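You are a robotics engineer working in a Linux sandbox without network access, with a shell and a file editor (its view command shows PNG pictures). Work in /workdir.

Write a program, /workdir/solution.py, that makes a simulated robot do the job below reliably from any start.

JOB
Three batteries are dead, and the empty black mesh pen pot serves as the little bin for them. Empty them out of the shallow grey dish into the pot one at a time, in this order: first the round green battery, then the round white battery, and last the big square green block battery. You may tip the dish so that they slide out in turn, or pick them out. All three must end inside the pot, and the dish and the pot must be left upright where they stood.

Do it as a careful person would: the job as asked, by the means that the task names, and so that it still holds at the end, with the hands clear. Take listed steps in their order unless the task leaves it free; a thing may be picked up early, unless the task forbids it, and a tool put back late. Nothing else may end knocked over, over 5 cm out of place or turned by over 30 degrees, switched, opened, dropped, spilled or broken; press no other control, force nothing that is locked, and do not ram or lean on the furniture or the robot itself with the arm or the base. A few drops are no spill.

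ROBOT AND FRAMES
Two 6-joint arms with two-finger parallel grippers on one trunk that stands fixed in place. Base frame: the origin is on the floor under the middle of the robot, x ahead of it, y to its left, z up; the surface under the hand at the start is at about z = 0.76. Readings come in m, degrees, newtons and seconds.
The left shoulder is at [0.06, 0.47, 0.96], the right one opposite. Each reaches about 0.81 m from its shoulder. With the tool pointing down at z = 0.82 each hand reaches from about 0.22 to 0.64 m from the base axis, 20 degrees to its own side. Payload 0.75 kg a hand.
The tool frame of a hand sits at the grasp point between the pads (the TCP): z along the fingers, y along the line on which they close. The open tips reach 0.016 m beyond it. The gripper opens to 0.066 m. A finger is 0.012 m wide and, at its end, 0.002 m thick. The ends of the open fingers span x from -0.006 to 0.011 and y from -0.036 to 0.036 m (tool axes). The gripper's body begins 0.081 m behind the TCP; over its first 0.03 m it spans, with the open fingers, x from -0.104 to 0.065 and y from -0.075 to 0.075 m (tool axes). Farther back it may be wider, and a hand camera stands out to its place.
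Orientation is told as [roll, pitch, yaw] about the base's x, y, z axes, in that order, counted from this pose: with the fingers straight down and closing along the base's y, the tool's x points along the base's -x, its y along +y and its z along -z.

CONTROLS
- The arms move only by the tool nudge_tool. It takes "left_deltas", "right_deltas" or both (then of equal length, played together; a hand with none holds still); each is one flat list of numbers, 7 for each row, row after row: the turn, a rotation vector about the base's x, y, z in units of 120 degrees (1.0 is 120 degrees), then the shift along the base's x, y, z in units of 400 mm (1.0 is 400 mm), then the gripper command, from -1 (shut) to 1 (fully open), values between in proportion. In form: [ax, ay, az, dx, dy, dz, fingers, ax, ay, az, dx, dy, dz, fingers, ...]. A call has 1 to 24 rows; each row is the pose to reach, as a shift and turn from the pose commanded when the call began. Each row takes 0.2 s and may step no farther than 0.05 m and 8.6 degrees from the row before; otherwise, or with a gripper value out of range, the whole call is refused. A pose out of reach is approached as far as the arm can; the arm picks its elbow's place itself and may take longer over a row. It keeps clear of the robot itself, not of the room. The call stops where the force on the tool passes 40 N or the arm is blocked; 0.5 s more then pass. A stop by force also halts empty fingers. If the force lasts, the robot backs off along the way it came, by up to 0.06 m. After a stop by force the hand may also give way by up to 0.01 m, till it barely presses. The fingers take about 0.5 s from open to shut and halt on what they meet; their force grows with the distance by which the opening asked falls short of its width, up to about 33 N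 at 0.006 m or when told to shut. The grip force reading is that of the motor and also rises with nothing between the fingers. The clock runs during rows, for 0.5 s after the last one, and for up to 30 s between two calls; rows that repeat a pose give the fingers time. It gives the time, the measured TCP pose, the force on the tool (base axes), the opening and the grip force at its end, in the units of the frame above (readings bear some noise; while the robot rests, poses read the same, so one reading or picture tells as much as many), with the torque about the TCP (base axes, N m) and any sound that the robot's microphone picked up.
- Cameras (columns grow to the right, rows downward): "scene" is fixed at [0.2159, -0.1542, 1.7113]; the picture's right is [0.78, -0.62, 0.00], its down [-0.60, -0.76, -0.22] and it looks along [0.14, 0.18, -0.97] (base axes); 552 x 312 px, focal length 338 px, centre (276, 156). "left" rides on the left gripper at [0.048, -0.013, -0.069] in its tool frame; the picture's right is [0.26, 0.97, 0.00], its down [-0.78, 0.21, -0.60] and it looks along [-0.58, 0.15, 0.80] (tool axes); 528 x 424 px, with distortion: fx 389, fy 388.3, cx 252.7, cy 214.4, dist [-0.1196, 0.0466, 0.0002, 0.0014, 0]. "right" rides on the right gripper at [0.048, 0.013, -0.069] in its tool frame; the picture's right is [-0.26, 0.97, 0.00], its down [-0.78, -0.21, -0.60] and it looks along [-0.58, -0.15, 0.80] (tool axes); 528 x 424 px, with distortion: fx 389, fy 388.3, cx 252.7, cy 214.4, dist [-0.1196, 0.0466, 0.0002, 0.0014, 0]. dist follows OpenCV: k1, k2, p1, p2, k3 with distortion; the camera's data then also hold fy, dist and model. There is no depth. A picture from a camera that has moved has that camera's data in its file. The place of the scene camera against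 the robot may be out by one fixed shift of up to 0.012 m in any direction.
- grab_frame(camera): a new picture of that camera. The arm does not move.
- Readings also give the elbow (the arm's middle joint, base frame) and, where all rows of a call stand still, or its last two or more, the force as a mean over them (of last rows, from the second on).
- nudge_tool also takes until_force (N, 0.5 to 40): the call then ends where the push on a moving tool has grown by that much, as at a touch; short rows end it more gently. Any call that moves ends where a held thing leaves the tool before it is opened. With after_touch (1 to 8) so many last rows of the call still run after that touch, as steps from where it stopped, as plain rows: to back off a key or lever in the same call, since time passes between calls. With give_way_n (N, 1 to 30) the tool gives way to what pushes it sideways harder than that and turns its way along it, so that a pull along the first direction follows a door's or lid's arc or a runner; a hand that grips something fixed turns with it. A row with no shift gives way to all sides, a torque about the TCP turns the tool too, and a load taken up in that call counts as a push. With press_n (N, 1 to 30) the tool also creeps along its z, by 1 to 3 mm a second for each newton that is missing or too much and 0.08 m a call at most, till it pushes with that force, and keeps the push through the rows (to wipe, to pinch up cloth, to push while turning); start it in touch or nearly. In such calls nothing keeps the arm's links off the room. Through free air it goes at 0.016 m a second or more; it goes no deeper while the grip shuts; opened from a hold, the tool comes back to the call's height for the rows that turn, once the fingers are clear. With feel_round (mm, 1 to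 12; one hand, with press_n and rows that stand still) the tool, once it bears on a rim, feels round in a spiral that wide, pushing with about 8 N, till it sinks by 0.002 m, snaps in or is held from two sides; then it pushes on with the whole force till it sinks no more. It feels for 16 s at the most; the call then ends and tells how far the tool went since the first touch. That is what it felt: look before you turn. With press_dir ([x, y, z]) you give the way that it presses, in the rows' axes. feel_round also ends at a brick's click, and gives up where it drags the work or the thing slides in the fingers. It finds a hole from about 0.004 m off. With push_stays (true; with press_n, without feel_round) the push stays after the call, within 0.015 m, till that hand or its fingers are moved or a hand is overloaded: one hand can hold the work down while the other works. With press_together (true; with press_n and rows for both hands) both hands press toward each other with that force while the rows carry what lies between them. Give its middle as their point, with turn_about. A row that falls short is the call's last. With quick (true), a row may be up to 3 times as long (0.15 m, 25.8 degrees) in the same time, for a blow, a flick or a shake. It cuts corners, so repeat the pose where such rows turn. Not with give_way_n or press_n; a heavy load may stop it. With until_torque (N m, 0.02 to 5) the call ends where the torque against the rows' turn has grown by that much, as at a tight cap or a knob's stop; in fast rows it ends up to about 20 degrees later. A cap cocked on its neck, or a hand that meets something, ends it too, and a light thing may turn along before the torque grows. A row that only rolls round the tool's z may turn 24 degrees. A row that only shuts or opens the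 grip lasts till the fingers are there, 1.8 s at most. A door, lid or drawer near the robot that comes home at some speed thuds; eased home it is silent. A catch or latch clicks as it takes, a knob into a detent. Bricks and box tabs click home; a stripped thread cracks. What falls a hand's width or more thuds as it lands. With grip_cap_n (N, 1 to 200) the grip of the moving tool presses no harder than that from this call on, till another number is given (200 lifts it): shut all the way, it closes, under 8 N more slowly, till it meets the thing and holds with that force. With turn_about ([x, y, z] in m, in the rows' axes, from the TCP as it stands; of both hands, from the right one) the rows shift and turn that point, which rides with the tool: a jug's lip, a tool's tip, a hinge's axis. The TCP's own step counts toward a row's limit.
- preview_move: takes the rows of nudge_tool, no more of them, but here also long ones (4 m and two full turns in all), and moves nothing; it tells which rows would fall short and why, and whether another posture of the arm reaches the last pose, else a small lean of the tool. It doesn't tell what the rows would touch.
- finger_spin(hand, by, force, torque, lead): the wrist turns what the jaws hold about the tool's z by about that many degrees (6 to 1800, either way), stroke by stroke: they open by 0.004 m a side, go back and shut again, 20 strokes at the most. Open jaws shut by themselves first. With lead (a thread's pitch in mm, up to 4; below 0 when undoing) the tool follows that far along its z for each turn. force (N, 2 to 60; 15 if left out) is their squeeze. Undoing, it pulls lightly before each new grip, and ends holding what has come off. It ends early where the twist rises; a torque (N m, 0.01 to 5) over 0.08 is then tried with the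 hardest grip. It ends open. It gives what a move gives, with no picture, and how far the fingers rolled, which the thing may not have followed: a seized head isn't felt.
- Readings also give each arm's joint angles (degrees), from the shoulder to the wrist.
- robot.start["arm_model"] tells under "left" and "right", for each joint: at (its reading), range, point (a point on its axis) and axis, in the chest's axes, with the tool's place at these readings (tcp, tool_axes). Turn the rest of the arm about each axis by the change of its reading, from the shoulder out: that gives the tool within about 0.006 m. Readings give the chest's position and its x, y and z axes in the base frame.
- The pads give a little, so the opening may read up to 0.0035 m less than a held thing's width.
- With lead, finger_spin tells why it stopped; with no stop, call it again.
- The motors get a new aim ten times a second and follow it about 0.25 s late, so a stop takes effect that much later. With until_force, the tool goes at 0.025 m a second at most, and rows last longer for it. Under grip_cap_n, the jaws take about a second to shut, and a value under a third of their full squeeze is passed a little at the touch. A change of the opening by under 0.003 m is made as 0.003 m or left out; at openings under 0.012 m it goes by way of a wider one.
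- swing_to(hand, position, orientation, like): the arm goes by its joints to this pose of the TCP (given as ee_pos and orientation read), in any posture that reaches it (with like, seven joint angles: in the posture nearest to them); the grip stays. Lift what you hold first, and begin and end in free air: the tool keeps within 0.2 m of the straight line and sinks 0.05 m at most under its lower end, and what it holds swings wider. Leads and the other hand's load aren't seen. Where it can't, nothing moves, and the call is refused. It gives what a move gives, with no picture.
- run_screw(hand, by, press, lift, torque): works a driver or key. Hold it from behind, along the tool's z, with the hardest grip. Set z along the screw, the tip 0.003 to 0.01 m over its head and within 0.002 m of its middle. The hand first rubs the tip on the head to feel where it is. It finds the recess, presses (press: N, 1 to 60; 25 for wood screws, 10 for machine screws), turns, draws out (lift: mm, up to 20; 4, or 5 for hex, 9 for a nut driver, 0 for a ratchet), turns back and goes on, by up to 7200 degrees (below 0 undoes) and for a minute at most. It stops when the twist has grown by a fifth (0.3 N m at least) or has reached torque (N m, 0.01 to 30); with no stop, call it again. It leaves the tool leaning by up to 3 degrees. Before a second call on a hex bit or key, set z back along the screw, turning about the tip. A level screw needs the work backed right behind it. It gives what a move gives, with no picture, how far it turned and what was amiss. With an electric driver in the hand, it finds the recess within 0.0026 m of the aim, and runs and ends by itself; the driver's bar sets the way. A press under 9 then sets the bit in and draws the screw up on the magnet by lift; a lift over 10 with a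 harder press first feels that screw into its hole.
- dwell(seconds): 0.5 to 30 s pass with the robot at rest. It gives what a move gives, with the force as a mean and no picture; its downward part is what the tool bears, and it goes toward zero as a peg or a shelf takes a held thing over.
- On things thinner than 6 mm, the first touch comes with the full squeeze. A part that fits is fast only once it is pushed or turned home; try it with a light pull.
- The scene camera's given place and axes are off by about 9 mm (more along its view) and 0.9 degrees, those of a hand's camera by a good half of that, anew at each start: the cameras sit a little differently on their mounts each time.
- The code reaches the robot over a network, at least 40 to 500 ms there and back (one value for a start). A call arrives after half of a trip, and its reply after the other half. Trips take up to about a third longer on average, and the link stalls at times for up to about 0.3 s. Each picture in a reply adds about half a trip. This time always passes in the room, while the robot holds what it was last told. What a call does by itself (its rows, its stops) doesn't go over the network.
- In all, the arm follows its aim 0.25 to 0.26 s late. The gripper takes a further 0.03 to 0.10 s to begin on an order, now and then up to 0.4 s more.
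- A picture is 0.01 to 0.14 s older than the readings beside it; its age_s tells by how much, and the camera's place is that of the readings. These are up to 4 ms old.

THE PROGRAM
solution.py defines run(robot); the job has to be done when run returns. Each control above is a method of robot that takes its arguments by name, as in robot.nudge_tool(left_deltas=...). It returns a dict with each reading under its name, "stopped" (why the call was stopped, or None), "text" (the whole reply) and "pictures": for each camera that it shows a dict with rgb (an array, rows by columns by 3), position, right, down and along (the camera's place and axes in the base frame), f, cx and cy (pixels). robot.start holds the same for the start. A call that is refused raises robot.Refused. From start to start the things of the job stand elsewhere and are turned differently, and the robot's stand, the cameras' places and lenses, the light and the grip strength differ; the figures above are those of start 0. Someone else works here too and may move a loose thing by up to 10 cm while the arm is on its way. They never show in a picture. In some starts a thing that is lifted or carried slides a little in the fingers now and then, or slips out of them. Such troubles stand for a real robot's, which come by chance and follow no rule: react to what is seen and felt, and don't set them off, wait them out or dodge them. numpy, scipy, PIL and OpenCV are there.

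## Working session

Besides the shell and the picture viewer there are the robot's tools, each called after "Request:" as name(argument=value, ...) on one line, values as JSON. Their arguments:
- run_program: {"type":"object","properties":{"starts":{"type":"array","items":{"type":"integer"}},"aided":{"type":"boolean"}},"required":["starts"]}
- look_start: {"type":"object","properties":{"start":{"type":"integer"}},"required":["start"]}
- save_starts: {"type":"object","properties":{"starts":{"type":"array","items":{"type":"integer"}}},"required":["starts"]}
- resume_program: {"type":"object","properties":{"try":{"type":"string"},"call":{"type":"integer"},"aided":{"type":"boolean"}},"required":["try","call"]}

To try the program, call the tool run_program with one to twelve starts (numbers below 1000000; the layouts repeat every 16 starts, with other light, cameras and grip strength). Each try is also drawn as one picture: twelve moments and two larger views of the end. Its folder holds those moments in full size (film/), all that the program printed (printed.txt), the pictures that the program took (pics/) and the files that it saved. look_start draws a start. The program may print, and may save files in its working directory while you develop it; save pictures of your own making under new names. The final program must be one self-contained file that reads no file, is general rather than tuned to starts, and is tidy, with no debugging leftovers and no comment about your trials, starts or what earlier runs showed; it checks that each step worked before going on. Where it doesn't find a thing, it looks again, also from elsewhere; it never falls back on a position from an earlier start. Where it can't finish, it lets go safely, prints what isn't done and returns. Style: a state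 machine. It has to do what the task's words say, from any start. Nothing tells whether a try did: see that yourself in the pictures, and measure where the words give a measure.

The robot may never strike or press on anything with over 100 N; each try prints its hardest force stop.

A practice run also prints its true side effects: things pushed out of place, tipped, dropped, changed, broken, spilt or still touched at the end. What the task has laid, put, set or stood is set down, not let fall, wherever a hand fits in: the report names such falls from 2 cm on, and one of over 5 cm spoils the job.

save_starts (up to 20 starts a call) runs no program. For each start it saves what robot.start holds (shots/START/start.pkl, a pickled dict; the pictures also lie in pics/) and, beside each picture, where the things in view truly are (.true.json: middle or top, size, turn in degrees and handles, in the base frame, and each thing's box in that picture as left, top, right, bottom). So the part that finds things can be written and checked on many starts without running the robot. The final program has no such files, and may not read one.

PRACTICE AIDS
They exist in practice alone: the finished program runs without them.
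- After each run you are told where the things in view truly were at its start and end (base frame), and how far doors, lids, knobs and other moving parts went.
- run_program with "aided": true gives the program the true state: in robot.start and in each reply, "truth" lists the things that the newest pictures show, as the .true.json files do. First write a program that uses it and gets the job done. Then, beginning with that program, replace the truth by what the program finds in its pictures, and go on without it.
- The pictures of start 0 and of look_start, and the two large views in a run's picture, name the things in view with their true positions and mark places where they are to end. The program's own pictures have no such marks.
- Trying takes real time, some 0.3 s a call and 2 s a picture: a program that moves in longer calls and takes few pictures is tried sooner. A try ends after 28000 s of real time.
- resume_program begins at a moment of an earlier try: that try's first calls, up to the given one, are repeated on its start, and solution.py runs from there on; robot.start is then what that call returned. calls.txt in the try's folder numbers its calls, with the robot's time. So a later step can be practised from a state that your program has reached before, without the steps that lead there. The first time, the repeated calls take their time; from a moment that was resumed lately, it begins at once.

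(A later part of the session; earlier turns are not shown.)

```bash
cd /workdir; ls; cat build.sh; wc -l p*.py; cat p1_vision.py
```

```text
ana.py
build.sh
chk1.py
chk2.py
data.py
dev.py
fitfinger.py
fitfinger2.py
head.py
lib.py
mont.py
p1_vision.py
p2_find.py
p3_arm.py
p4_plan.py
p5_job.py
pics
probe1.py
probe3.py
probe4.py
probe5.py
rl.py
runs
shots
show.py
solution.py
start0
t_bat.py
t_bat2.py
t_blk.py
t_cal.py
t_col.py
t_dims.py
t_dish.py
t_dish2.py
t_h.py
t_plan.py
t_play.py
t_play2.py
t_pot.py
t_touch.py
t_z.py
viz
x_touch.py
cat p1_vision.py p2_find.py p3_arm.py p4_plan.py p5_job.py > lib.py
cat lib.py dev.py $1 > solution.py
  233 p1_vision.py
  246 p2_find.py
  146 p3_arm.py
   98 p4_plan.py
  224 p5_job.py
   45 probe1.py
   72 probe3.py
   78 probe4.py
   30 probe5.py
 1172 total
"""Moves three batteries from the dish into the pen pot, one at a time and in the order asked."""
from collections import namedtuple
from enum import Enum, auto
from itertools import product

import cv2
import numpy as np
from scipy.spatial.transform import Rotation

TABLE = 0.76
DISH_OUTER, DISH_INNER = np.array([0.065, 0.045]), np.array([0.0624, 0.0424])
DISH_FLOOR, DISH_TOP = TABLE + 0.003, TABLE + 0.012
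POT_RADIUS, POT_INNER, POT_TOP = 0.040, 0.036, TABLE + 0.098
CELL_RADIUS, CELL_HALF, CAP_START = 0.00715, 0.0254, 0.0139
BLOCK_HALF = np.array([0.0131, 0.0087, 0.0228])
BLOCK_RESTS = [BLOCK_HALF[order] for order in ([0, 1, 2], [2, 0, 1], [2, 1, 0])]
TIP = np.array([0.0032, 0.0, 0.016])
UP = np.array([0.0, 0.0, 1.0])
DOWNWARD = np.diag([-1.0, 1.0, -1.0])
NAMES = {"green": "round green battery", "white": "round white battery", "block": "green block battery"}
MIDDLE = (0.48, 0.0)
FULL_OPENING, RELEASE_GAP = 0.066, 0.011
WRIST, EASY_REACH, FULL_REACH, FLIP = 0.2, 0.578, 0.6, 165
LOWEST_LOOK, CLEAR_HEIGHT = TABLE + 0.15, TABLE + 0.18
Sight = namedtuple("Sight", "point flipped least_lean most_lean")
SURVEY = Sight((-0.05, 0.0, 0.15), False, 0, 20)
POT_FROM_ABOVE = Sight((-0.115, 0.0, 0.094), True, 42, 52)
POT_FROM_AFAR = Sight((-0.05, 0.0, 0.19), True, 25, 52)
POT_AHEAD = Sight((-0.015, 0.0, 0.1), True, 25, 52)


def turn(vector):
    return Rotation.from_rotvec(vector, degrees=True).as_matrix()


def heading(angle):
    return np.array([np.cos(np.radians(angle)), np.sin(np.radians(angle))])


def wrapped(angle):
    return (angle + 180) % 360 - 180


def apart(a, b):
    return np.hypot(a[0] - b[0], a[1] - b[1])


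def corners(half):
    return np.array(list(product((-1, 1), repeat=len(half)))) * half


def ring(radius, z, count=48):
    return np.c_[radius * heading(np.arange(count) * 360 / count).T, np.full(count, z)]


def placed(points, x, y, z, yaw):
    return points @ turn([0, 0, yaw]).T + [x, y, z]


def finger_section(side, opening, back):
    """Corners of a finger's cross-section in the tool frame, `back` metres behind its tip."""
    xs = (0.0081 + 0.218 * back, -0.0017 - 0.326 * back)
    ys = (opening / 2 + 0.0825 * back, opening / 2 + 0.0021 + 0.389 * min(back, 0.066))
    return np.array([[x, side * y, TIP[2] - back] for x in xs for y in ys])


def finger_solids(opening):
    solids = []
    for side in (-1, 1):
        solids.append(np.vstack([finger_section(side, opening, back) for back in (0.0, 0.066)]))
        bulge = finger_section(side, opening, 0.058)
        solids.append(np.vstack([bulge, bulge + [0.0115, 0.0, -0.008], bulge + [0.0115, 0.0, -0.014]]))
    return solids


class View:
    """A picture, its camera's pose, and colour maps measured against the bare table."""

    def __init__(self, picture, position=None, axes=None, hidden_by=()):
        self.focal = np.array([picture["f"], picture.get("fy", picture["f"])])
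        self.centre = np.array([picture["cx"], picture["cy"]])
        self.dist = picture.get("dist", np.zeros(5))
        self.position = np.array(picture["position"]) if position is None else position
        self.axes = np.c_[picture["right"], picture["down"], picture["along"]] if axes is None else axes
        rgb = cv2.GaussianBlur(picture["rgb"].astype(np.float32), (0, 0), 0.7)
        self.free = np.ones(rgb.shape[:2], np.float32)
        for solid in hidden_by:
            self.hide(solid)
        grey = rgb.mean(2)
        plain = (np.ptp(rgb, axis=2) < 0.25 * grey) & (grey > 0.8 * np.percentile(grey, 95))
        white = np.median(rgb[plain], axis=0) if plain.any() else np.full(3, 160.0)
        red, green, blue = np.moveaxis(rgb / white.astype(np.float32), 2, 0)
        self.light = (red + green + blue) / 3
        self.green = (green - (red + blue) / 2) / (self.light + 0.08)
        self.blue = (blue - red) / (self.light + 0.08)

    def rays(self, points):
        local = (points - self.position) @ self.axes
        return local[..., :2] / np.maximum(local[..., 2:], 0.002)

    def pixels(self, rays):
        x, y = np.moveaxis(rays, -1, 0)
        k1, k2, p1, p2, k3 = self.dist
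        r = np.minimum(x * x + y * y, 1.2)
        scale = 1 + r * (k1 + r * (k2 + r * k3))
        scale += 2 * np.clip(p1 * y + p2 * x, -0.02, 0.02)
        return np.stack([x * scale + p2 * r, y * scale + p1 * r], -1) * self.focal + self.centre

    def project(self, points):
        return self.pixels(self.rays(points))

    def sample(self, image, pixels):
        grid = pixels.reshape(-1, pixels.shape[-2], 2).astype(np.float32)
        return cv2.remap(image, grid, None, cv2.INTER_LINEAR).reshape(pixels.shape[:-1])

    def scale(self, point):
        """Pixels to the metre at this point."""
        return self.focal[0] / np.linalg.norm(self.position - point)

    def outline(self, solid):
        """Indices of the corners of a convex solid that make up its silhouette, in order."""
        return cv2.convexHull(self.rays(solid).astype(np.float32), returnPoints=False)[:, 0]

    def silhouette(self, solid):
        loop = solid[self.outline(solid)]
        steps = np.linspace(0, 1, 24, endpoint=False)[:, None]
        border = loop[:, None] + steps * (np.roll(loop, -1, 0) - loop)[:, None]
        mask = np.zeros(self.free.shape, np.uint8)
        cv2.fillPoly(mask, [np.round(self.project(border.reshape(-1, 3))).astype(np.int32)], 1)
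        return mask

    def hide(self, solid):
        self.free[cv2.dilate(self.silhouette(solid), np.ones((7, 7), np.uint8)) > 0] = 0

    def level(self, pivot, tilt, height):
        """Moves the camera so that a table seen tilted about the pivot and too high comes to lie at TABLE."""
        back = turn([*tilt, 0]).T
        self.position = back @ (self.position - pivot) + pivot - height * UP
        self.axes = back @ self.axes

    def plan(self, centre, span, step, z):
        """The points of a square patch of the level plane at z, and their pixels."""
        line = np.arange(-span, span + step / 2, step)
        x, y = np.meshgrid(centre[0] + line, centre[1] + line)
        points = np.dstack([x, y, np.full_like(x, z)])
        return points, self.project(points)


Edge = namedtuple("Edge", "loop image contrast keep", defaults=(None,))
Fit = namedtuple("Fit", "values error seen share")


def edge_samples(view, edge, place, spacing=5.0):
    """Points along a closed loop, with their pixels and the outward normals there."""
    start, end = edge.loop, np.roll(edge.loop, -1, 0)
    a, b = view.project(place(start)), view.project(place(end))
    length = np.linalg.norm(b - a, axis=1) + 1e-9
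    total = np.r_[0, np.cumsum(length)]
    at = np.linspace(0, total[-1], int(np.clip(total[-1] / spacing, 24, 240)), endpoint=False) + 1e-6
    index = np.searchsorted(total, at) - 1
    points = start[index] + ((at - total[index]) / length[index])[:, None] * (end - start)[index]
    sense = np.sign(np.sum(a[:, 0] * b[:, 1] - a[:, 1] * b[:, 0]))
    normals = sense * ((b - a) / length[:, None])[index][:, ::-1] * [1, -1]
    keep = np.ones(len(points), bool) if edge.keep is None else edge.keep(points)
    return points[keep], view.project(place(points[keep])), normals[keep]


def fit_edges(view, edges, place, values, spread, reaches, tolerance=1.2):
    """Adjusts `values` until the loops, put into the view by place(points, values), lie on the picture's edges.

    edges(values) lists the loops. An edge's image must fall outwards by at least its contrast a pixel.
    """
    prior, values, spread = np.array(values, float), np.array(values, float), np.array(spread, float)
    for reach in reaches:
        offsets = np.arange(-reach - 1, reach + 1.1, 0.5)
        points, normals, targets, seen, total = [], [], [], 0, 0
        for edge in edges(values):
            model, pixels, outward = edge_samples(view, edge, lambda p: place(p, values))
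            line = pixels[:, None] + offsets[:, None] * outward[:, None]
            free = view.sample(view.free, line) > 0.99
            fall = -np.gradient(view.sample(edge.image, line), 0.5, axis=1) / edge.contrast
            fall *= cv2.erode(free.astype(np.uint8), np.ones((1, 3), np.uint8))
            best = np.argmax(fall * (1 - 0.5 * (offsets / (reach + 1)) ** 2), axis=1)
            peak = fall[np.arange(len(best)), best]
            weight = np.clip(fall - 0.6 * peak[:, None], 1e-9, None) * (abs(offsets - offsets[best, None]) < 2.1)
            shift = (weight * offsets).sum(1) / weight.sum(1)
            visible = free[:, abs(offsets) < 2.1].all(1)
            found = visible & (peak > 1)
            points.append(model[found])
            normals.append(outward[found])
            targets.append((pixels + shift[:, None] * outward)[found])
            seen, total = seen + visible.sum(), total + len(model)
        points, normals, targets = np.vstack(points), np.vstack(normals), np.vstack(targets)
        if len(points) < 10:
            return Fit(prior, spread, seen / max(total, 1), 0.0)

        def misses(trial):
            return np.sum((view.project(place(points, trial)) - targets) * normals, axis=1)

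        miss = misses(values)
        slope = np.column_stack([(misses(values + 0.01 * step) - miss) / 0.01 for step in np.diag(spread)])
        change, lead = np.zeros(len(values)), (values - prior) / spread
        for width in np.geomspace(reach, max(tolerance / 2, reach / 6), 6):
            weight = 1 / (1 + ((miss + slope @ change) / width) ** 2) ** 2
            stiffness = slope.T @ (weight[:, None] * slope) + np.eye(len(values))
            change = -np.linalg.solve(stiffness, slope.T @ (weight * miss) + lead)
        values = values + change * spread
    error = np.sqrt(np.diag(np.linalg.inv(stiffness))) * spread
    return Fit(values, error, seen / total, np.sum(abs(misses(values)) < tolerance) / seen)


def calibrate_camera(picture, position, axes, opening):
    """The hand camera's true place and axes in the tool frame, from the outline of the open fingers."""
    view = View(picture, position, axes)
    darkness = -np.log(view.light + 0.05)
    edges = []
    for side in (-1, 1):
        wedge = np.vstack([finger_section(side, opening, back) for back in (0.0, 0.045)])
        edges.append(Edge(wedge[view.outline(wedge)], darkness, 0.06, lambda points: points[:, 2] > -0.02))
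    samples = [edge_samples(view, edge, lambda points: points, 12.0) for edge in edges]
    points, _, normals = (np.vstack(part) for part in zip(*samples))
    across, along = np.arange(-0.012, 0.0121, 0.0015), np.arange(-0.024, 0.0241, 0.003)
    shifts = np.array(list(product(across, across, along))) @ axes.T
    pixels = view.project(points - shifts[:, None])
    inside, outside = (view.sample(view.light, pixels + step * normals) for step in (-6, 6))
    counted = view.sample(view.free, pixels)
    start = shifts[np.argmax(np.sum(counted * (np.minimum(outside, 0.6) - 2 * inside), axis=1))]

    def place(points, values):
        return (points - position - values[:3]) @ turn(values[3:]) + position

    fit = fit_edges(view, lambda values: edges, place, np.r_[start, 0, 0, 0], [0.006] * 3 + [0.4] * 3, (10, 6, 3, 2))
    return position + fit.values[:3], turn(fit.values[3:]) @ axes, fit
```

```bash
cd /workdir; cat p2_find.py
```

```text
def ramp(values, low, high):
    return np.clip((values - low) / (high - low), 0, 1).astype(np.float32)


Patch = namedtuple("Patch", "image z covers weight")


def match(view, patches, centre, span, step, radius, angles, count=1):
    """The best places (score, x, y, yaw) for a pattern of level patches. What is hidden counts as half."""
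    line = np.arange(-round(radius / step), round(radius / step) + 1) * step
    u, v = np.meshgrid(line, line)
    layers = []
    for patch in patches:
        points, pixels = view.plan(centre, span + line[-1], step, patch.z)
        layers.append(view.sample((2 * patch.image - 1) * view.free, pixels))
    scores = []
    for angle in angles:
        c, s = heading(angle)
        kernels = [patch.covers(c * u + s * v, c * v - s * u).astype(np.float32) for patch in patches]
        scores.append(sum(patch.weight * cv2.filter2D(layer, -1, kernel / kernel.sum())
                          for patch, layer, kernel in zip(patches, layers, kernels)))
    inner = np.s_[len(line) // 2:-(len(line) // 2), len(line) // 2:-(len(line) // 2)]
    best = np.max(scores, 0)[inner] / sum(patch.weight for patch in patches)
    yaws, points = np.asarray(angles)[np.argmax(scores, 0)][inner], points[inner]
    found = []
    for _ in range(count):
        at = np.unravel_index(np.argmax(best), best.shape)
        found.append((float(best[at]), *points[at][:2], float(yaws[at])))
        best[np.linalg.norm(points - points[at], axis=2) < radius] = -1
    return found


def box(half_x, half_y, shift=0.0):
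    return lambda u, v: (abs(u - shift) <= half_x) & (abs(v) <= half_y)


def frame(half_x, half_y, width):
    return lambda u, v: box(half_x + width, half_y + width)(u, v) & ~box(half_x, half_y)(u, v)


def band(inner, outer):
    return lambda u, v: (np.hypot(u, v) >= inner) & (np.hypot(u, v) <= outer)


def spot_dish(view, centre, span):
    grey_blue = ramp(view.blue, 0.04, 0.1) * ramp(view.blue, 0.45, 0.3)
    dish = np.maximum(grey_blue * ramp(view.light, 0.2, 0.35) * ramp(view.light, 0.95, 0.8), ramp(view.green, 0.1, 0.3))
    bare = ramp(view.light, 0.55, 0.8) * ramp(abs(view.blue), 0.1, 0.05)
    patches = [Patch(dish, DISH_TOP, box(*DISH_OUTER), 1), Patch(dish, DISH_TOP, frame(*DISH_OUTER - 0.012, 0.012), 1),
               Patch(bare, DISH_TOP, frame(*DISH_OUTER + 0.002, 0.012), 1.5)]
    return match(view, patches, centre, span, 0.003, 0.1, np.arange(0, 180, 5))[0]


def spot_pot(view, centre, span, count):
    """Dark round shapes of the pot's size, for a camera too far away to make out its rim."""
    dark, middle = ramp(view.light, 0.8, 0.6) * ramp(abs(view.blue), 0.5, 0.3), (TABLE + POT_TOP) / 2
    patches = [Patch(dark, TABLE, band(0.02, 0.035), 1), Patch(dark, POT_TOP, band(0.025, 0.039), 1),
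               Patch(1 - dark, middle, band(0.047, 0.062), 2)]
    return match(view, patches, centre, span, 0.003, 0.063, [0], count)


def spot_rim(view, centre, span, top, count):
    """Thin dark rings of the size of the pot's rim."""
    dark = ramp(view.light, 0.55, 0.3)
    patches = [Patch(dark, top, band(POT_INNER, POT_RADIUS), 2), Patch(1 - dark, top, band(0.042, 0.047), 1.5),
               Patch(1 - dark, top, band(0.029, 0.034), 0.5)]
    return match(view, patches, centre, span, 0.002, 0.048, [0], count)


def fit_dish(view, x, y, yaw, pivot, spread, reaches):
    """Fits the dish's x, y and yaw, and how far the view is off level (two tilts about the pivot and a height)."""
    def place(points, values):
        level = placed(points, values[0], values[1], values[5], values[2])
        return (level - pivot) @ turn([values[3], values[4], 0]).T + pivot

    mouth = np.c_[corners(DISH_INNER), np.full(4, DISH_TOP)]
    shell = np.vstack([np.c_[corners(DISH_OUTER), np.full(4, z)] for z in (TABLE, DISH_TOP)])
    shade, tint = -view.light, np.minimum(view.blue, 0.16)

    def edges(values):
        return [Edge(mouth[[0, 1, 3, 2]], shade, 0.025), Edge(shell[view.outline(place(shell, values))], tint, 0.015)]

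    return fit_edges(view, edges, place, [x, y, yaw, 0, 0, 0], spread, reaches)


def fit_pot(view, x, y, top):
    """Fits the middle of the pot's rim, and the tilt that the camera's own tilt lends it."""
    def place(points, values):
        return points @ turn([values[3], values[4], 0]).T + values[:3]

    rim = np.vstack([ring(POT_RADIUS, 0.0), ring(POT_RADIUS, -0.003)])
    shade = -view.light

    def edges(values):
        return [Edge(rim[view.outline(place(rim, values))], shade, 0.05)]

    return fit_edges(view, edges, place, [x, y, top, 0, 0], [0.004, 0.004, 0.008, 2, 2], (12, 8, 4, 3, 2),
                     max(1.2, 0.0004 * view.scale([x, y, top])))


def label_map(view, name):
    """How much each pixel looks like the label of this battery, from 0 to 1."""
    if name == "white":
        return ramp(view.light, 0.55, 0.8) * ramp(abs(view.blue + 0.04), 0.12, 0.06) * ramp(view.green, 0.15, 0.08)
    hue = view.blue / np.maximum(view.green, 0.1)
    return ramp(view.green, 0.12, 0.3) * (ramp(hue, 0.2, 0.45) if name == "green" else ramp(hue, 0.45, 0.2))


def without_print(view, image, place):
    """Fills in the gaps that lettering leaves in a map, at the scale of things near this place."""
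    size = 0.0016 * view.scale([*place[:2], TABLE])
    return cv2.morphologyEx(image, cv2.MORPH_CLOSE, cv2.getStructuringElement(cv2.MORPH_ELLIPSE, (2 * round(size) + 1,) * 2))


def spot_cell(view, name, centre, span, floor, angles, count=1):
    """Likely places of a round battery: a label, a dark cap at its plus end, and no such label beside it."""
    z, half, middle = floor + 1.3 * CELL_RADIUS, (CELL_HALF + CAP_START) / 2, (CAP_START - CELL_HALF) / 2
    label = without_print(view, label_map(view, name), centre)
    dark = without_print(view, ramp(view.light, 0.5, 0.33) * ramp(view.green, 0.3, 0.15), centre)
    patches = [Patch(label, z, box(half, 0.006, middle), 2), Patch(dark, z, box(0.005, 0.006, CAP_START + 0.006), 1),
               Patch(1 - label, z, frame(CELL_HALF, CELL_RADIUS + 0.001, 0.003), 1)]
    return match(view, patches, centre, span, 0.0012, 0.032, angles, count)


def fit_cell(view, name, x, y, z, yaw, spread, reaches):
    """Fits x, y, z and yaw of a lying round battery to the border of its label."""
    def place(points, values):
        return placed(points, *values)

    image = without_print(view, np.minimum(view.green, 0.45) if name == "green" else view.light - 2 * view.blue, (x, y))

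    def edges(values):
        eye = (view.position - values[:3]) @ turn([0, 0, values[3]])
        arc = CELL_RADIUS * heading(np.degrees(np.arctan2(eye[2], eye[1])) + np.linspace(-87, 87, 13)).T
        ends = [np.c_[np.full(13, -CELL_HALF), arc], np.c_[np.full(13, CAP_START), arc[::-1]]]
        return [Edge(np.vstack(ends), image, 0.03)]

    return fit_edges(view, edges, place, [x, y, z, yaw], spread, reaches, max(1.2, 0.0004 * view.scale([x, y, z])))


def rounded_box(half, radius=0.0015):
    return np.vstack([corners(half - radius + radius * np.eye(3)[axis]) for axis in range(3)])


def fit_block(view, half, x, y, z, yaw, spread, reaches):
    """Fits x, y, z and yaw of the block battery, resting with these half sizes, to its green outline."""
    def place(points, values):
        return placed(points, *values)

    solid, image = rounded_box(half), without_print(view, np.minimum(view.green, 0.5), (x, y))

    def edges(values):
        return [Edge(solid[view.outline(place(solid, values))], image, 0.03)]

    return fit_edges(view, edges, place, [x, y, z, yaw], spread, reaches, max(1.2, 0.0006 * view.scale([x, y, z])))


def spot_block(view, centre, span, floor, rests, angles):
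    """Likely ways (score, half sizes, x, y, yaw) in which the block battery rests, the best first."""
    label, spots = without_print(view, label_map(view, "block"), centre), []
    if span > 0.03:
        score, *centre, _ = match(view, [Patch(label, floor + 0.015, band(0, 0.012), 1)], centre, span, 0.002, 0.03, [0])[0]
        if score < 0:
            return spots
    vote = (2 * label - 1) * view.free
    for half, yaw in product(rests, angles):
        solid = rounded_box(half) @ turn([0, 0, yaw]).T
        place, step = np.r_[centre[:2], floor + half[2]], min(span, 0.02) / 4
        for step in step / np.array([1, 3]):
            places = place + [[*shift, 0] for shift in step * np.array(list(product(range(-4, 5), repeat=2)))]
            points, pixels, outward = edge_samples(view, Edge(solid[view.outline(solid + place)], None, None), lambda p: p + place, 8.0)
            pixels = view.project(points + places[:, None])
            depths = np.array([0.001, 0.003]) * view.scale(place)
            scores = sum(view.sample(vote, pixels - depth * outward) - view.sample(vote, pixels + depth * outward)
                         for depth in depths).mean(1) / 4
            place = places[np.argmax(scores)]
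        spots.append((scores.max(), half, *place[:2], yaw))
    return sorted(spots, key=lambda spot: -spot[0])


class Battery(namedtuple("Battery", "name half place")):
    """A battery at rest: its half sizes along its own axes, and the x, y, z and yaw of its middle."""

    @property
    def hull(self):
        if self.name == "block":
            return corners(self.half)
        return np.vstack([ring(CELL_RADIUS, end, 12)[:, ::-1] for end in (-CELL_HALF, CELL_HALF)])


def find_battery(view, name, centre, span, floor, doubt, like=None):
    """The battery of this name near the centre, or None. `doubt` is the uncertainty of the floor's height.

    With `like`, only a battery that rests and is turned much like that one is looked for.
    """
    spread, reaches, fits = [0.004, 0.004, doubt, 6], (8, 5, 3, 2, 2), []
    angles = like.place[3] + np.array([-8, 0, 8]) if like else np.arange(0, 180 if name == "block" else 360, 10)
    if name == "block":
        for score, half, x, y, yaw in spot_block(view, centre, span, floor, [like.half] if like else BLOCK_RESTS, angles)[:4]:
            fits.append((score, half, fit_block(view, half, x, y, floor + half[2], yaw, spread, reaches)))
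    else:
        for score, x, y, yaw in spot_cell(view, name, centre, span, floor, angles, 2):
            fit = fit_cell(view, name, x, y, floor + CELL_RADIUS, yaw, spread, reaches)
            fits.append((score, np.array([CELL_HALF, CELL_RADIUS, CELL_RADIUS]), fit))
    TRACE.append((name, fits))
    fits = [(score + fit.share, half, fit) for score, half, fit in fits if score > 0.25 and fit.seen > 0.4 and fit.share > 0.5]
    if not fits:
        return None
    _, half, fit = max(fits, key=lambda entry: entry[0])
    return Battery(name, half, fit.values)


def find_dish(view, centre, span, pivot):
    """The values of fit_dish for the dish near the centre, or None."""
    score, x, y, yaw = spot_dish(view, centre, span)
    fit = fit_dish(view, x, y, yaw, pivot, [0.006, 0.006, 4, 3, 3, 0.006], (12, 8, 4, 3, 2))
    TRACE.append(("dish", [(score, None, fit)]))
    return fit.values if score > 0.25 and fit.seen > 0.5 and fit.share > 0.6 else None


def find_pot(view, centre, span):
    """The middle of the pot's rim, or None. It must be a sharp dark ring with see-through mesh inside."""
    tops = centre[2] + np.array([-0.012, 0.0, 0.012])
    spots = [(*spot, top) for top in tops for spot in spot_rim(view, centre, span, top, 2)]
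    for score, x, y, _, top in sorted(spots, reverse=True)[:4]:
        fit = fit_pot(view, x, y, top)
        TRACE.append(("pot", [(score, None, fit)]))
        if fit.seen > 0.25 and fit.share > 0.7 and abs(fit.values[2] - POT_TOP) < 0.04:
            loops = view.project(np.stack([ring(radius, 0.0, 120) for radius in (0.038, 0.032)]) + fit.values[:3])
            rim, mesh = view.sample(view.light, loops)[:, (view.sample(view.free, loops) > 0.99).all(0)]
            if len(rim) and np.median(rim) < min(0.55, np.percentile(mesh, 70) - 0.12):
                return fit.values[:3]
    return None


def area_in_pot(view, name, pot):
    """How many square metres of this battery's label show against the pot's floor."""
    floor = pot - (POT_TOP - TABLE - 0.005) * UP
    inside = view.silhouette(ring(POT_INNER, 0.0) + pot) & view.silhouette(ring(POT_INNER - 0.003, 0.0) + floor)
    label = cv2.morphologyEx(without_print(view, label_map(view, name), pot), cv2.MORPH_OPEN, np.ones((5, 5), np.uint8))
    area = np.sum(label * inside * view.free) / view.scale(floor) ** 2
    TRACE.append(("area", area))
    return area
TRACE = []
```

```bash
cd /workdir; cat p3_arm.py p4_plan.py
```

```text
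class Interrupted(Exception):
    """A step did not go as planned."""


def tool_axes(pose):
    return turn([pose[4], -pose[3], 0]) @ turn([0, 0, pose[5]]) @ DOWNWARD


def raised(pose, height):
    return pose + [0, 0, height, 0, 0, 0]


def drawn_back(pose, distance):
    return pose - np.r_[distance * tool_axes(pose)[:, 2], 0, 0, 0]


class Arm:
    """One arm and its camera. A pose is x, y, z, the fingers' lean towards x and towards y, and the yaw."""

    def __init__(self, robot, side):
        self.robot, self.side, self.reading = robot, side, robot.start
        self.shoulder = np.add(robot.start["chest position"], robot.start["arm_model"][side]["point"][1])
        self.home = np.r_[self.shoulder + [0.18, -0.12 * self.shoulder[1], 0.12], 0, 0, 0]
        self.bias = np.zeros(6)  # the pose as read, less the pose as the camera sees it
        self.aim, self.opening = self.pose, FULL_OPENING
        self.load = None  # corners of the held battery in the tool frame
        picture, axes = robot.start["pictures"][side], tool_axes(self.aim)
        self.mount = self.camera = ((picture["position"] - self.aim[:3]) @ axes, axes.T @ View(picture).axes)
        self.camera_quality = 0.0
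        self.calibrate(picture)

    @property
    def width(self):
        return self.reading[self.side + "_width"]

    @property
    def pose(self):
        axes = Rotation.from_euler("xyz", self.reading[self.side + "_orientation"], degrees=True).as_matrix()
        return self.pose_of(np.array(self.reading[self.side + "_ee_pos"]), axes @ DOWNWARD) - self.bias

    def azimuth(self, point):
        return np.degrees(np.arctan2(point[1] - self.shoulder[1], point[0] - self.shoulder[0]))

    def pose_of(self, position, axes):
        """The pose with these tool axes, its yaw counted the way the wrist can roll."""
        fingers = axes[:, 2]
        lean = fingers[:2] * np.degrees(np.arccos(np.clip(-fingers[2], -1, 1))) / max(np.hypot(*fingers[:2]), 1e-9)
        closing = turn([-lean[1], lean[0], 0]) @ axes[:, 1]
        azimuth = self.azimuth(position - WRIST * fingers)
        return np.r_[position, lean, azimuth + wrapped(np.degrees(np.arctan2(-closing[0], closing[1])) - azimuth)]

    def stretch(self, pose):
        return np.linalg.norm(drawn_back(pose, WRIST)[:3] - self.shoulder)

    def within_reach(self, pose):
        wrist = drawn_back(pose, WRIST)[:3] - self.shoulder
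        most = np.sqrt(max(FULL_REACH ** 2 - wrist[2] ** 2, 0.0))
        return pose - np.r_[wrist[:2] * max(1 - most / np.hypot(*wrist[:2]), 0.0), 0, 0, 0, 0]

    def leaning_out(self, point, lean, flipped):
        """A pose at the point with the fingers leaning away from the shoulder; flipped, the camera is on top."""
        azimuth = self.azimuth(point)
        roll = np.copysign(FLIP, self.aim[5] - self.azimuth(self.aim))
        return np.r_[point, lean * heading(azimuth), azimuth + roll if flipped else 0.0]

    def facing(self, point, sight):
        """The pose, leaning no more than reach demands, that has the point where the sight wants it."""
        for lean in range(sight.least_lean, sight.most_lean + 1):
            pose = self.leaning_out(point, lean, sight.flipped)
            pose[:3] -= tool_axes(pose) @ sight.point
            if self.stretch(pose) < EASY_REACH:
                break
        return raised(pose, max(LOWEST_LOOK - pose[2], 0.0))

    def move(self, poses, opening=None, step=0.035, rest=1):
        """Goes through the poses in straight lines. Raises Interrupted if stopped or if the load is gone."""
        self.opening = self.opening if opening is None else opening
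        path = [self.aim]
        for pose in poses:
            goal = self.within_reach(pose + self.bias)
            gap = goal - path[-1]
            count = int(max(np.linalg.norm(gap[:3]) / step, np.linalg.norm(gap[3:]) / 8)) + 1
            path.extend(np.linspace(path[-1], goal, count + 1)[1:])
        path = [self.within_reach(pose) for pose in path[1:] + path[-1:] * rest]
        for first in range(0, len(path), 24):
            rows = []
            for pose in path[first:first + 24]:
                spin = Rotation.from_matrix(tool_axes(pose) @ tool_axes(self.aim).T).as_rotvec(degrees=True)
                rows += [*spin / 120, *(pose - self.aim)[:3] / 0.4, 2 * self.opening / FULL_OPENING - 1]
            self.reading = self.robot.nudge_tool(**{self.side + "_deltas": [float(value) for value in rows]})
            cut_short = self.reading["stopped"] or "out of reach" in self.reading["text"]
            self.aim = self.pose + self.bias if cut_short else pose
            if self.load is not None and self.width < CELL_RADIUS:
                self.load = None
                raise Interrupted("the battery slipped out of the fingers")
            if self.reading["stopped"]:
                raise Interrupted(self.reading["stopped"])
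            if cut_short:
                return

    def descend(self, pose):
        """Comes down to the pose itself. Friction keeps the hand's lag steady as long as it goes on sinking."""
        self.move([self.aim - self.bias + pose - self.pose], step=0.015)

    def unloaded(self, share):
        """The present aim, with this share of the slack taken up that the joints have when they turn to rise."""
        outward = heading(self.azimuth(self.aim))
        return self.aim - self.bias + share * np.r_[0.006 * outward, 0.024, 2.5 * outward, 0]

    def way_up(self):
        """Poses that draw the fingers out along their length and then up into free air."""
        if self.pose[2] > LOWEST_LOOK - 0.015:
            return []
        out = drawn_back(self.unloaded(1.0), 0.05)
        return [self.unloaded(1.0), out, raised(out, max(CLEAR_HEIGHT - out[2], 0.0))]

    def travel(self, pose, opening=None):
        """Goes to the pose by way of free air; the fingers change their opening only up there."""
        way = self.way_up()
        if way and opening is not None:
            self.move(way, rest=0)
            way = []
        far = apart(pose, self.aim) > 0.06
        self.move(way + [raised(pose, max(CLEAR_HEIGHT - pose[2], 0.0))] * int(far) + [pose], opening)

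    def calibrate(self, picture):
        if self.camera_quality < 0.8 and self.width > FULL_OPENING - 0.002:
            position, axes, fit = calibrate_camera(picture, *self.mount, self.width)
            if fit.seen * fit.share > max(self.camera_quality, 0.4):
                self.camera, self.camera_quality = (position, axes), fit.seen * fit.share

    def look(self):
        picture = self.robot.grab_frame(camera=self.side)["pictures"][self.side]
        self.calibrate(picture)
        position, axes = self.pose[:3], tool_axes(self.pose)
        solids = finger_solids(self.width) + ([] if self.load is None else [self.load])
        return View(picture, position + axes @ self.camera[0], axes @ self.camera[1],
                    [solid @ axes.T + position for solid in solids])

    def level(self, view, tilt, height):
        """Corrects the view and the arm's readings for a table that was seen tilted and too high."""
        pose = self.pose
        view.level(pose[:3], tilt, height)
        self.bias = self.bias + pose - self.pose_of(pose[:3] - height * UP, turn([*tilt, 0]).T @ tool_axes(pose))


Grasp = namedtuple("Grasp", "cost position axes width opening depth")
BULK = np.vstack([corners(np.array([0.0845, 0.075, 0.0])) + [-0.0195, 0.0, -0.081],
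                  corners(np.array([0.015, 0.028, 0.0])) + [0.048, 0.0, -0.056]])


def hand_clearance(points, opening):
    """How far points in the tool frame are from the fingers (with the gap between them), camera and body."""
    x, y, back = points[..., 0], abs(points[..., 1]), TIP[2] - points[..., 2]
    flare = np.maximum(back, 0)
    fingers = [0.96 * np.maximum(x - 0.0081 - 0.218 * flare, -0.0017 - 0.326 * flare - x),
               0.93 * (y - opening / 2 - 0.0021 - 0.389 * flare), -back]
    camera = [abs(x - 0.045) - 0.023, y - 0.03, 0.068 - back]
    body = [abs(x + 0.0195) - 0.09, y - 0.08, 0.09 - back]
    gaps = np.array([fingers, camera, body])
    return np.min(np.linalg.norm(np.maximum(gaps, 0), axis=1) + np.minimum(gaps.max(1), 0), axis=0)


def along_edges(loop, spacing=0.004):
    return np.vstack([np.linspace(a, b, int(np.linalg.norm(b - a) / spacing) + 1, endpoint=False)
                      for a, b in zip(loop, np.roll(loop, -1, 0))])


def obstacles(dish, pot, batteries):
    """Balls (x, y, z, radius) that cover what the hand must not touch."""
    wall = np.c_[corners((DISH_INNER + DISH_OUTER) / 2)[[0, 1, 3, 2]], np.full(4, DISH_TOP - 0.001)]
    parts = [(placed(along_edges(wall), *dish[:2], 0.0, dish[2]), 0.0013)]
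    parts += [(ring(POT_RADIUS, z, 32) + [*pot[:2], 0], 0.008) for z in np.linspace(TABLE + 0.015, POT_TOP, 5)]
    for battery in batteries:
        if battery.name == "block":
            top = corners(battery.half)[[1, 3, 7, 5]]
            parts += [(placed(along_edges(top) * [1, 1, level], *battery.place), 0.0005) for level in (0.0, 1.0)]
        else:
            parts.append((placed(np.outer(np.linspace(-0.02, 0.02, 9), [1, 0, 0]), *battery.place), CELL_RADIUS))
    return np.vstack([np.c_[points, np.full(len(points), radius)] for points, radius in parts])


def grasp_pose(arm, grasp, battery):
    return arm.pose_of(placed(grasp.position, *battery.place), turn([0, 0, battery.place[3]]) @ grasp.axes)


def plan_grasp(arm, battery, balls):
    """The grasp, in the battery's own frame, with the least risk of touching anything or of a poor hold."""
    is_round = battery.name != "block"
    balls = balls[np.linalg.norm(balls[:, :3] - battery.place[:3], axis=1) < 0.2]
    points = (balls[:, :3] - battery.place[:3]) @ turn([0, 0, battery.place[3]])
    stances = []
    for yaw, pitch, roll in product((0, 90, 180, 270), range(-35, 36, 7), range(-20, 21, 5)):
        ends = yaw % 180 == 90
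        if roll == 0 or (is_round and not ends):
            swing = abs(wrapped(yaw + battery.place[3] - arm.aim[5]))
            cost = 0.1 * (pitch / 35) ** 2 + 0.1 * (roll / 20) ** 2 + 0.05 * swing / 180
            stances.append((cost + 0.3 * (ends and battery.half[0] > 0.02), yaw, pitch, roll))
    best = None
    for base, yaw, pitch, roll in sorted(stances):
        if best and base > best.cost:
            break
        length, width = battery.half[[1, 0]] if yaw % 180 else battery.half[:2]
        rolled = turn([0, 0, yaw]) @ turn([roll, 0, 0])
        axes = rolled @ turn([0, pitch, 0]) @ DOWNWARD
        pose = arm.pose_of(battery.place[:3] - axes @ TIP, turn([0, 0, battery.place[3]]) @ axes)
        if (max(arm.stretch(pose), arm.stretch(drawn_back(pose, 0.07))) > EASY_REACH
                or abs(pose[5] - arm.azimuth(pose)) > 150 or (BULK @ tool_axes(pose)[2]).min() + pose[2] < TABLE + 0.025):
            continue
        for slack, side, slide in product((0.0025, 0.004, 0.007, 0.011), (0, -0.7, 0.7, -1.5, 1.5), (0, -0.25, 0.25, -0.5, 0.5)):
            opening = min(2 * (width + slack), FULL_OPENING)
            tips = np.vstack([finger_section(finger, opening, 0.0) for finger in (-1, 1)]) - TIP
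            middle = rolled @ [slide * length, side * min(slack, 0.004), 0]
            room = (middle + tips @ axes.T)[:, 2].min() + battery.half[2] - (0.0012 if is_round else 0.003)
            sink = min(room / rolled[2, 2], 0.025 - battery.half[2])
            bite = sink + 0.005 * abs(np.sin(np.radians(pitch))) if is_round else 0.01
            cost = (base + 0.2 * slide ** 2 + np.exp(1.5 - bite / 0.001)
                    + 0.6 * np.exp(max(abs(side) * min(slack, 0.004) + width - opening / 2, -0.02) / 0.0018))
            if best and cost > best.cost:
                continue
            position = middle - sink * rolled[:, 2] - axes @ TIP
            clearance = np.min(hand_clearance((points - position) @ axes, opening) - balls[:, 3], initial=0.1)
            cost += np.exp(-clearance / 0.002)
            if not best or cost < best.cost:
                best = Grasp(cost, position, axes, 2 * width, opening, (battery.half[2] + sink) / -axes[2, 2])
    return best


def plan_release(arm, pot, opening):
    """The lowest pose with the held battery in the pot's mouth and the opened fingers clear of the rim, or None."""
    rim = ring(POT_RADIUS - 0.002, 0.0, 72) + pot
    for lean in range(25, 58, 2):
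        upright = arm.leaning_out(pot, lean, True)
        axes = tool_axes(upright)
        load = arm.load @ axes.T
        for height, short in product(np.arange(-0.03, 0.026, 0.002), (0.0, 0.004)):
            shift = np.r_[-short * heading(arm.azimuth(pot)), height] - load.mean(0)
            pose = upright + np.r_[shift, 0, 0, 0]
            if (arm.stretch(raised(pose, 0.03)) < FULL_REACH - 0.01
                    and hand_clearance((rim - pose[:3]) @ axes, opening).min() > 0.011):
                return pose
    return None
```

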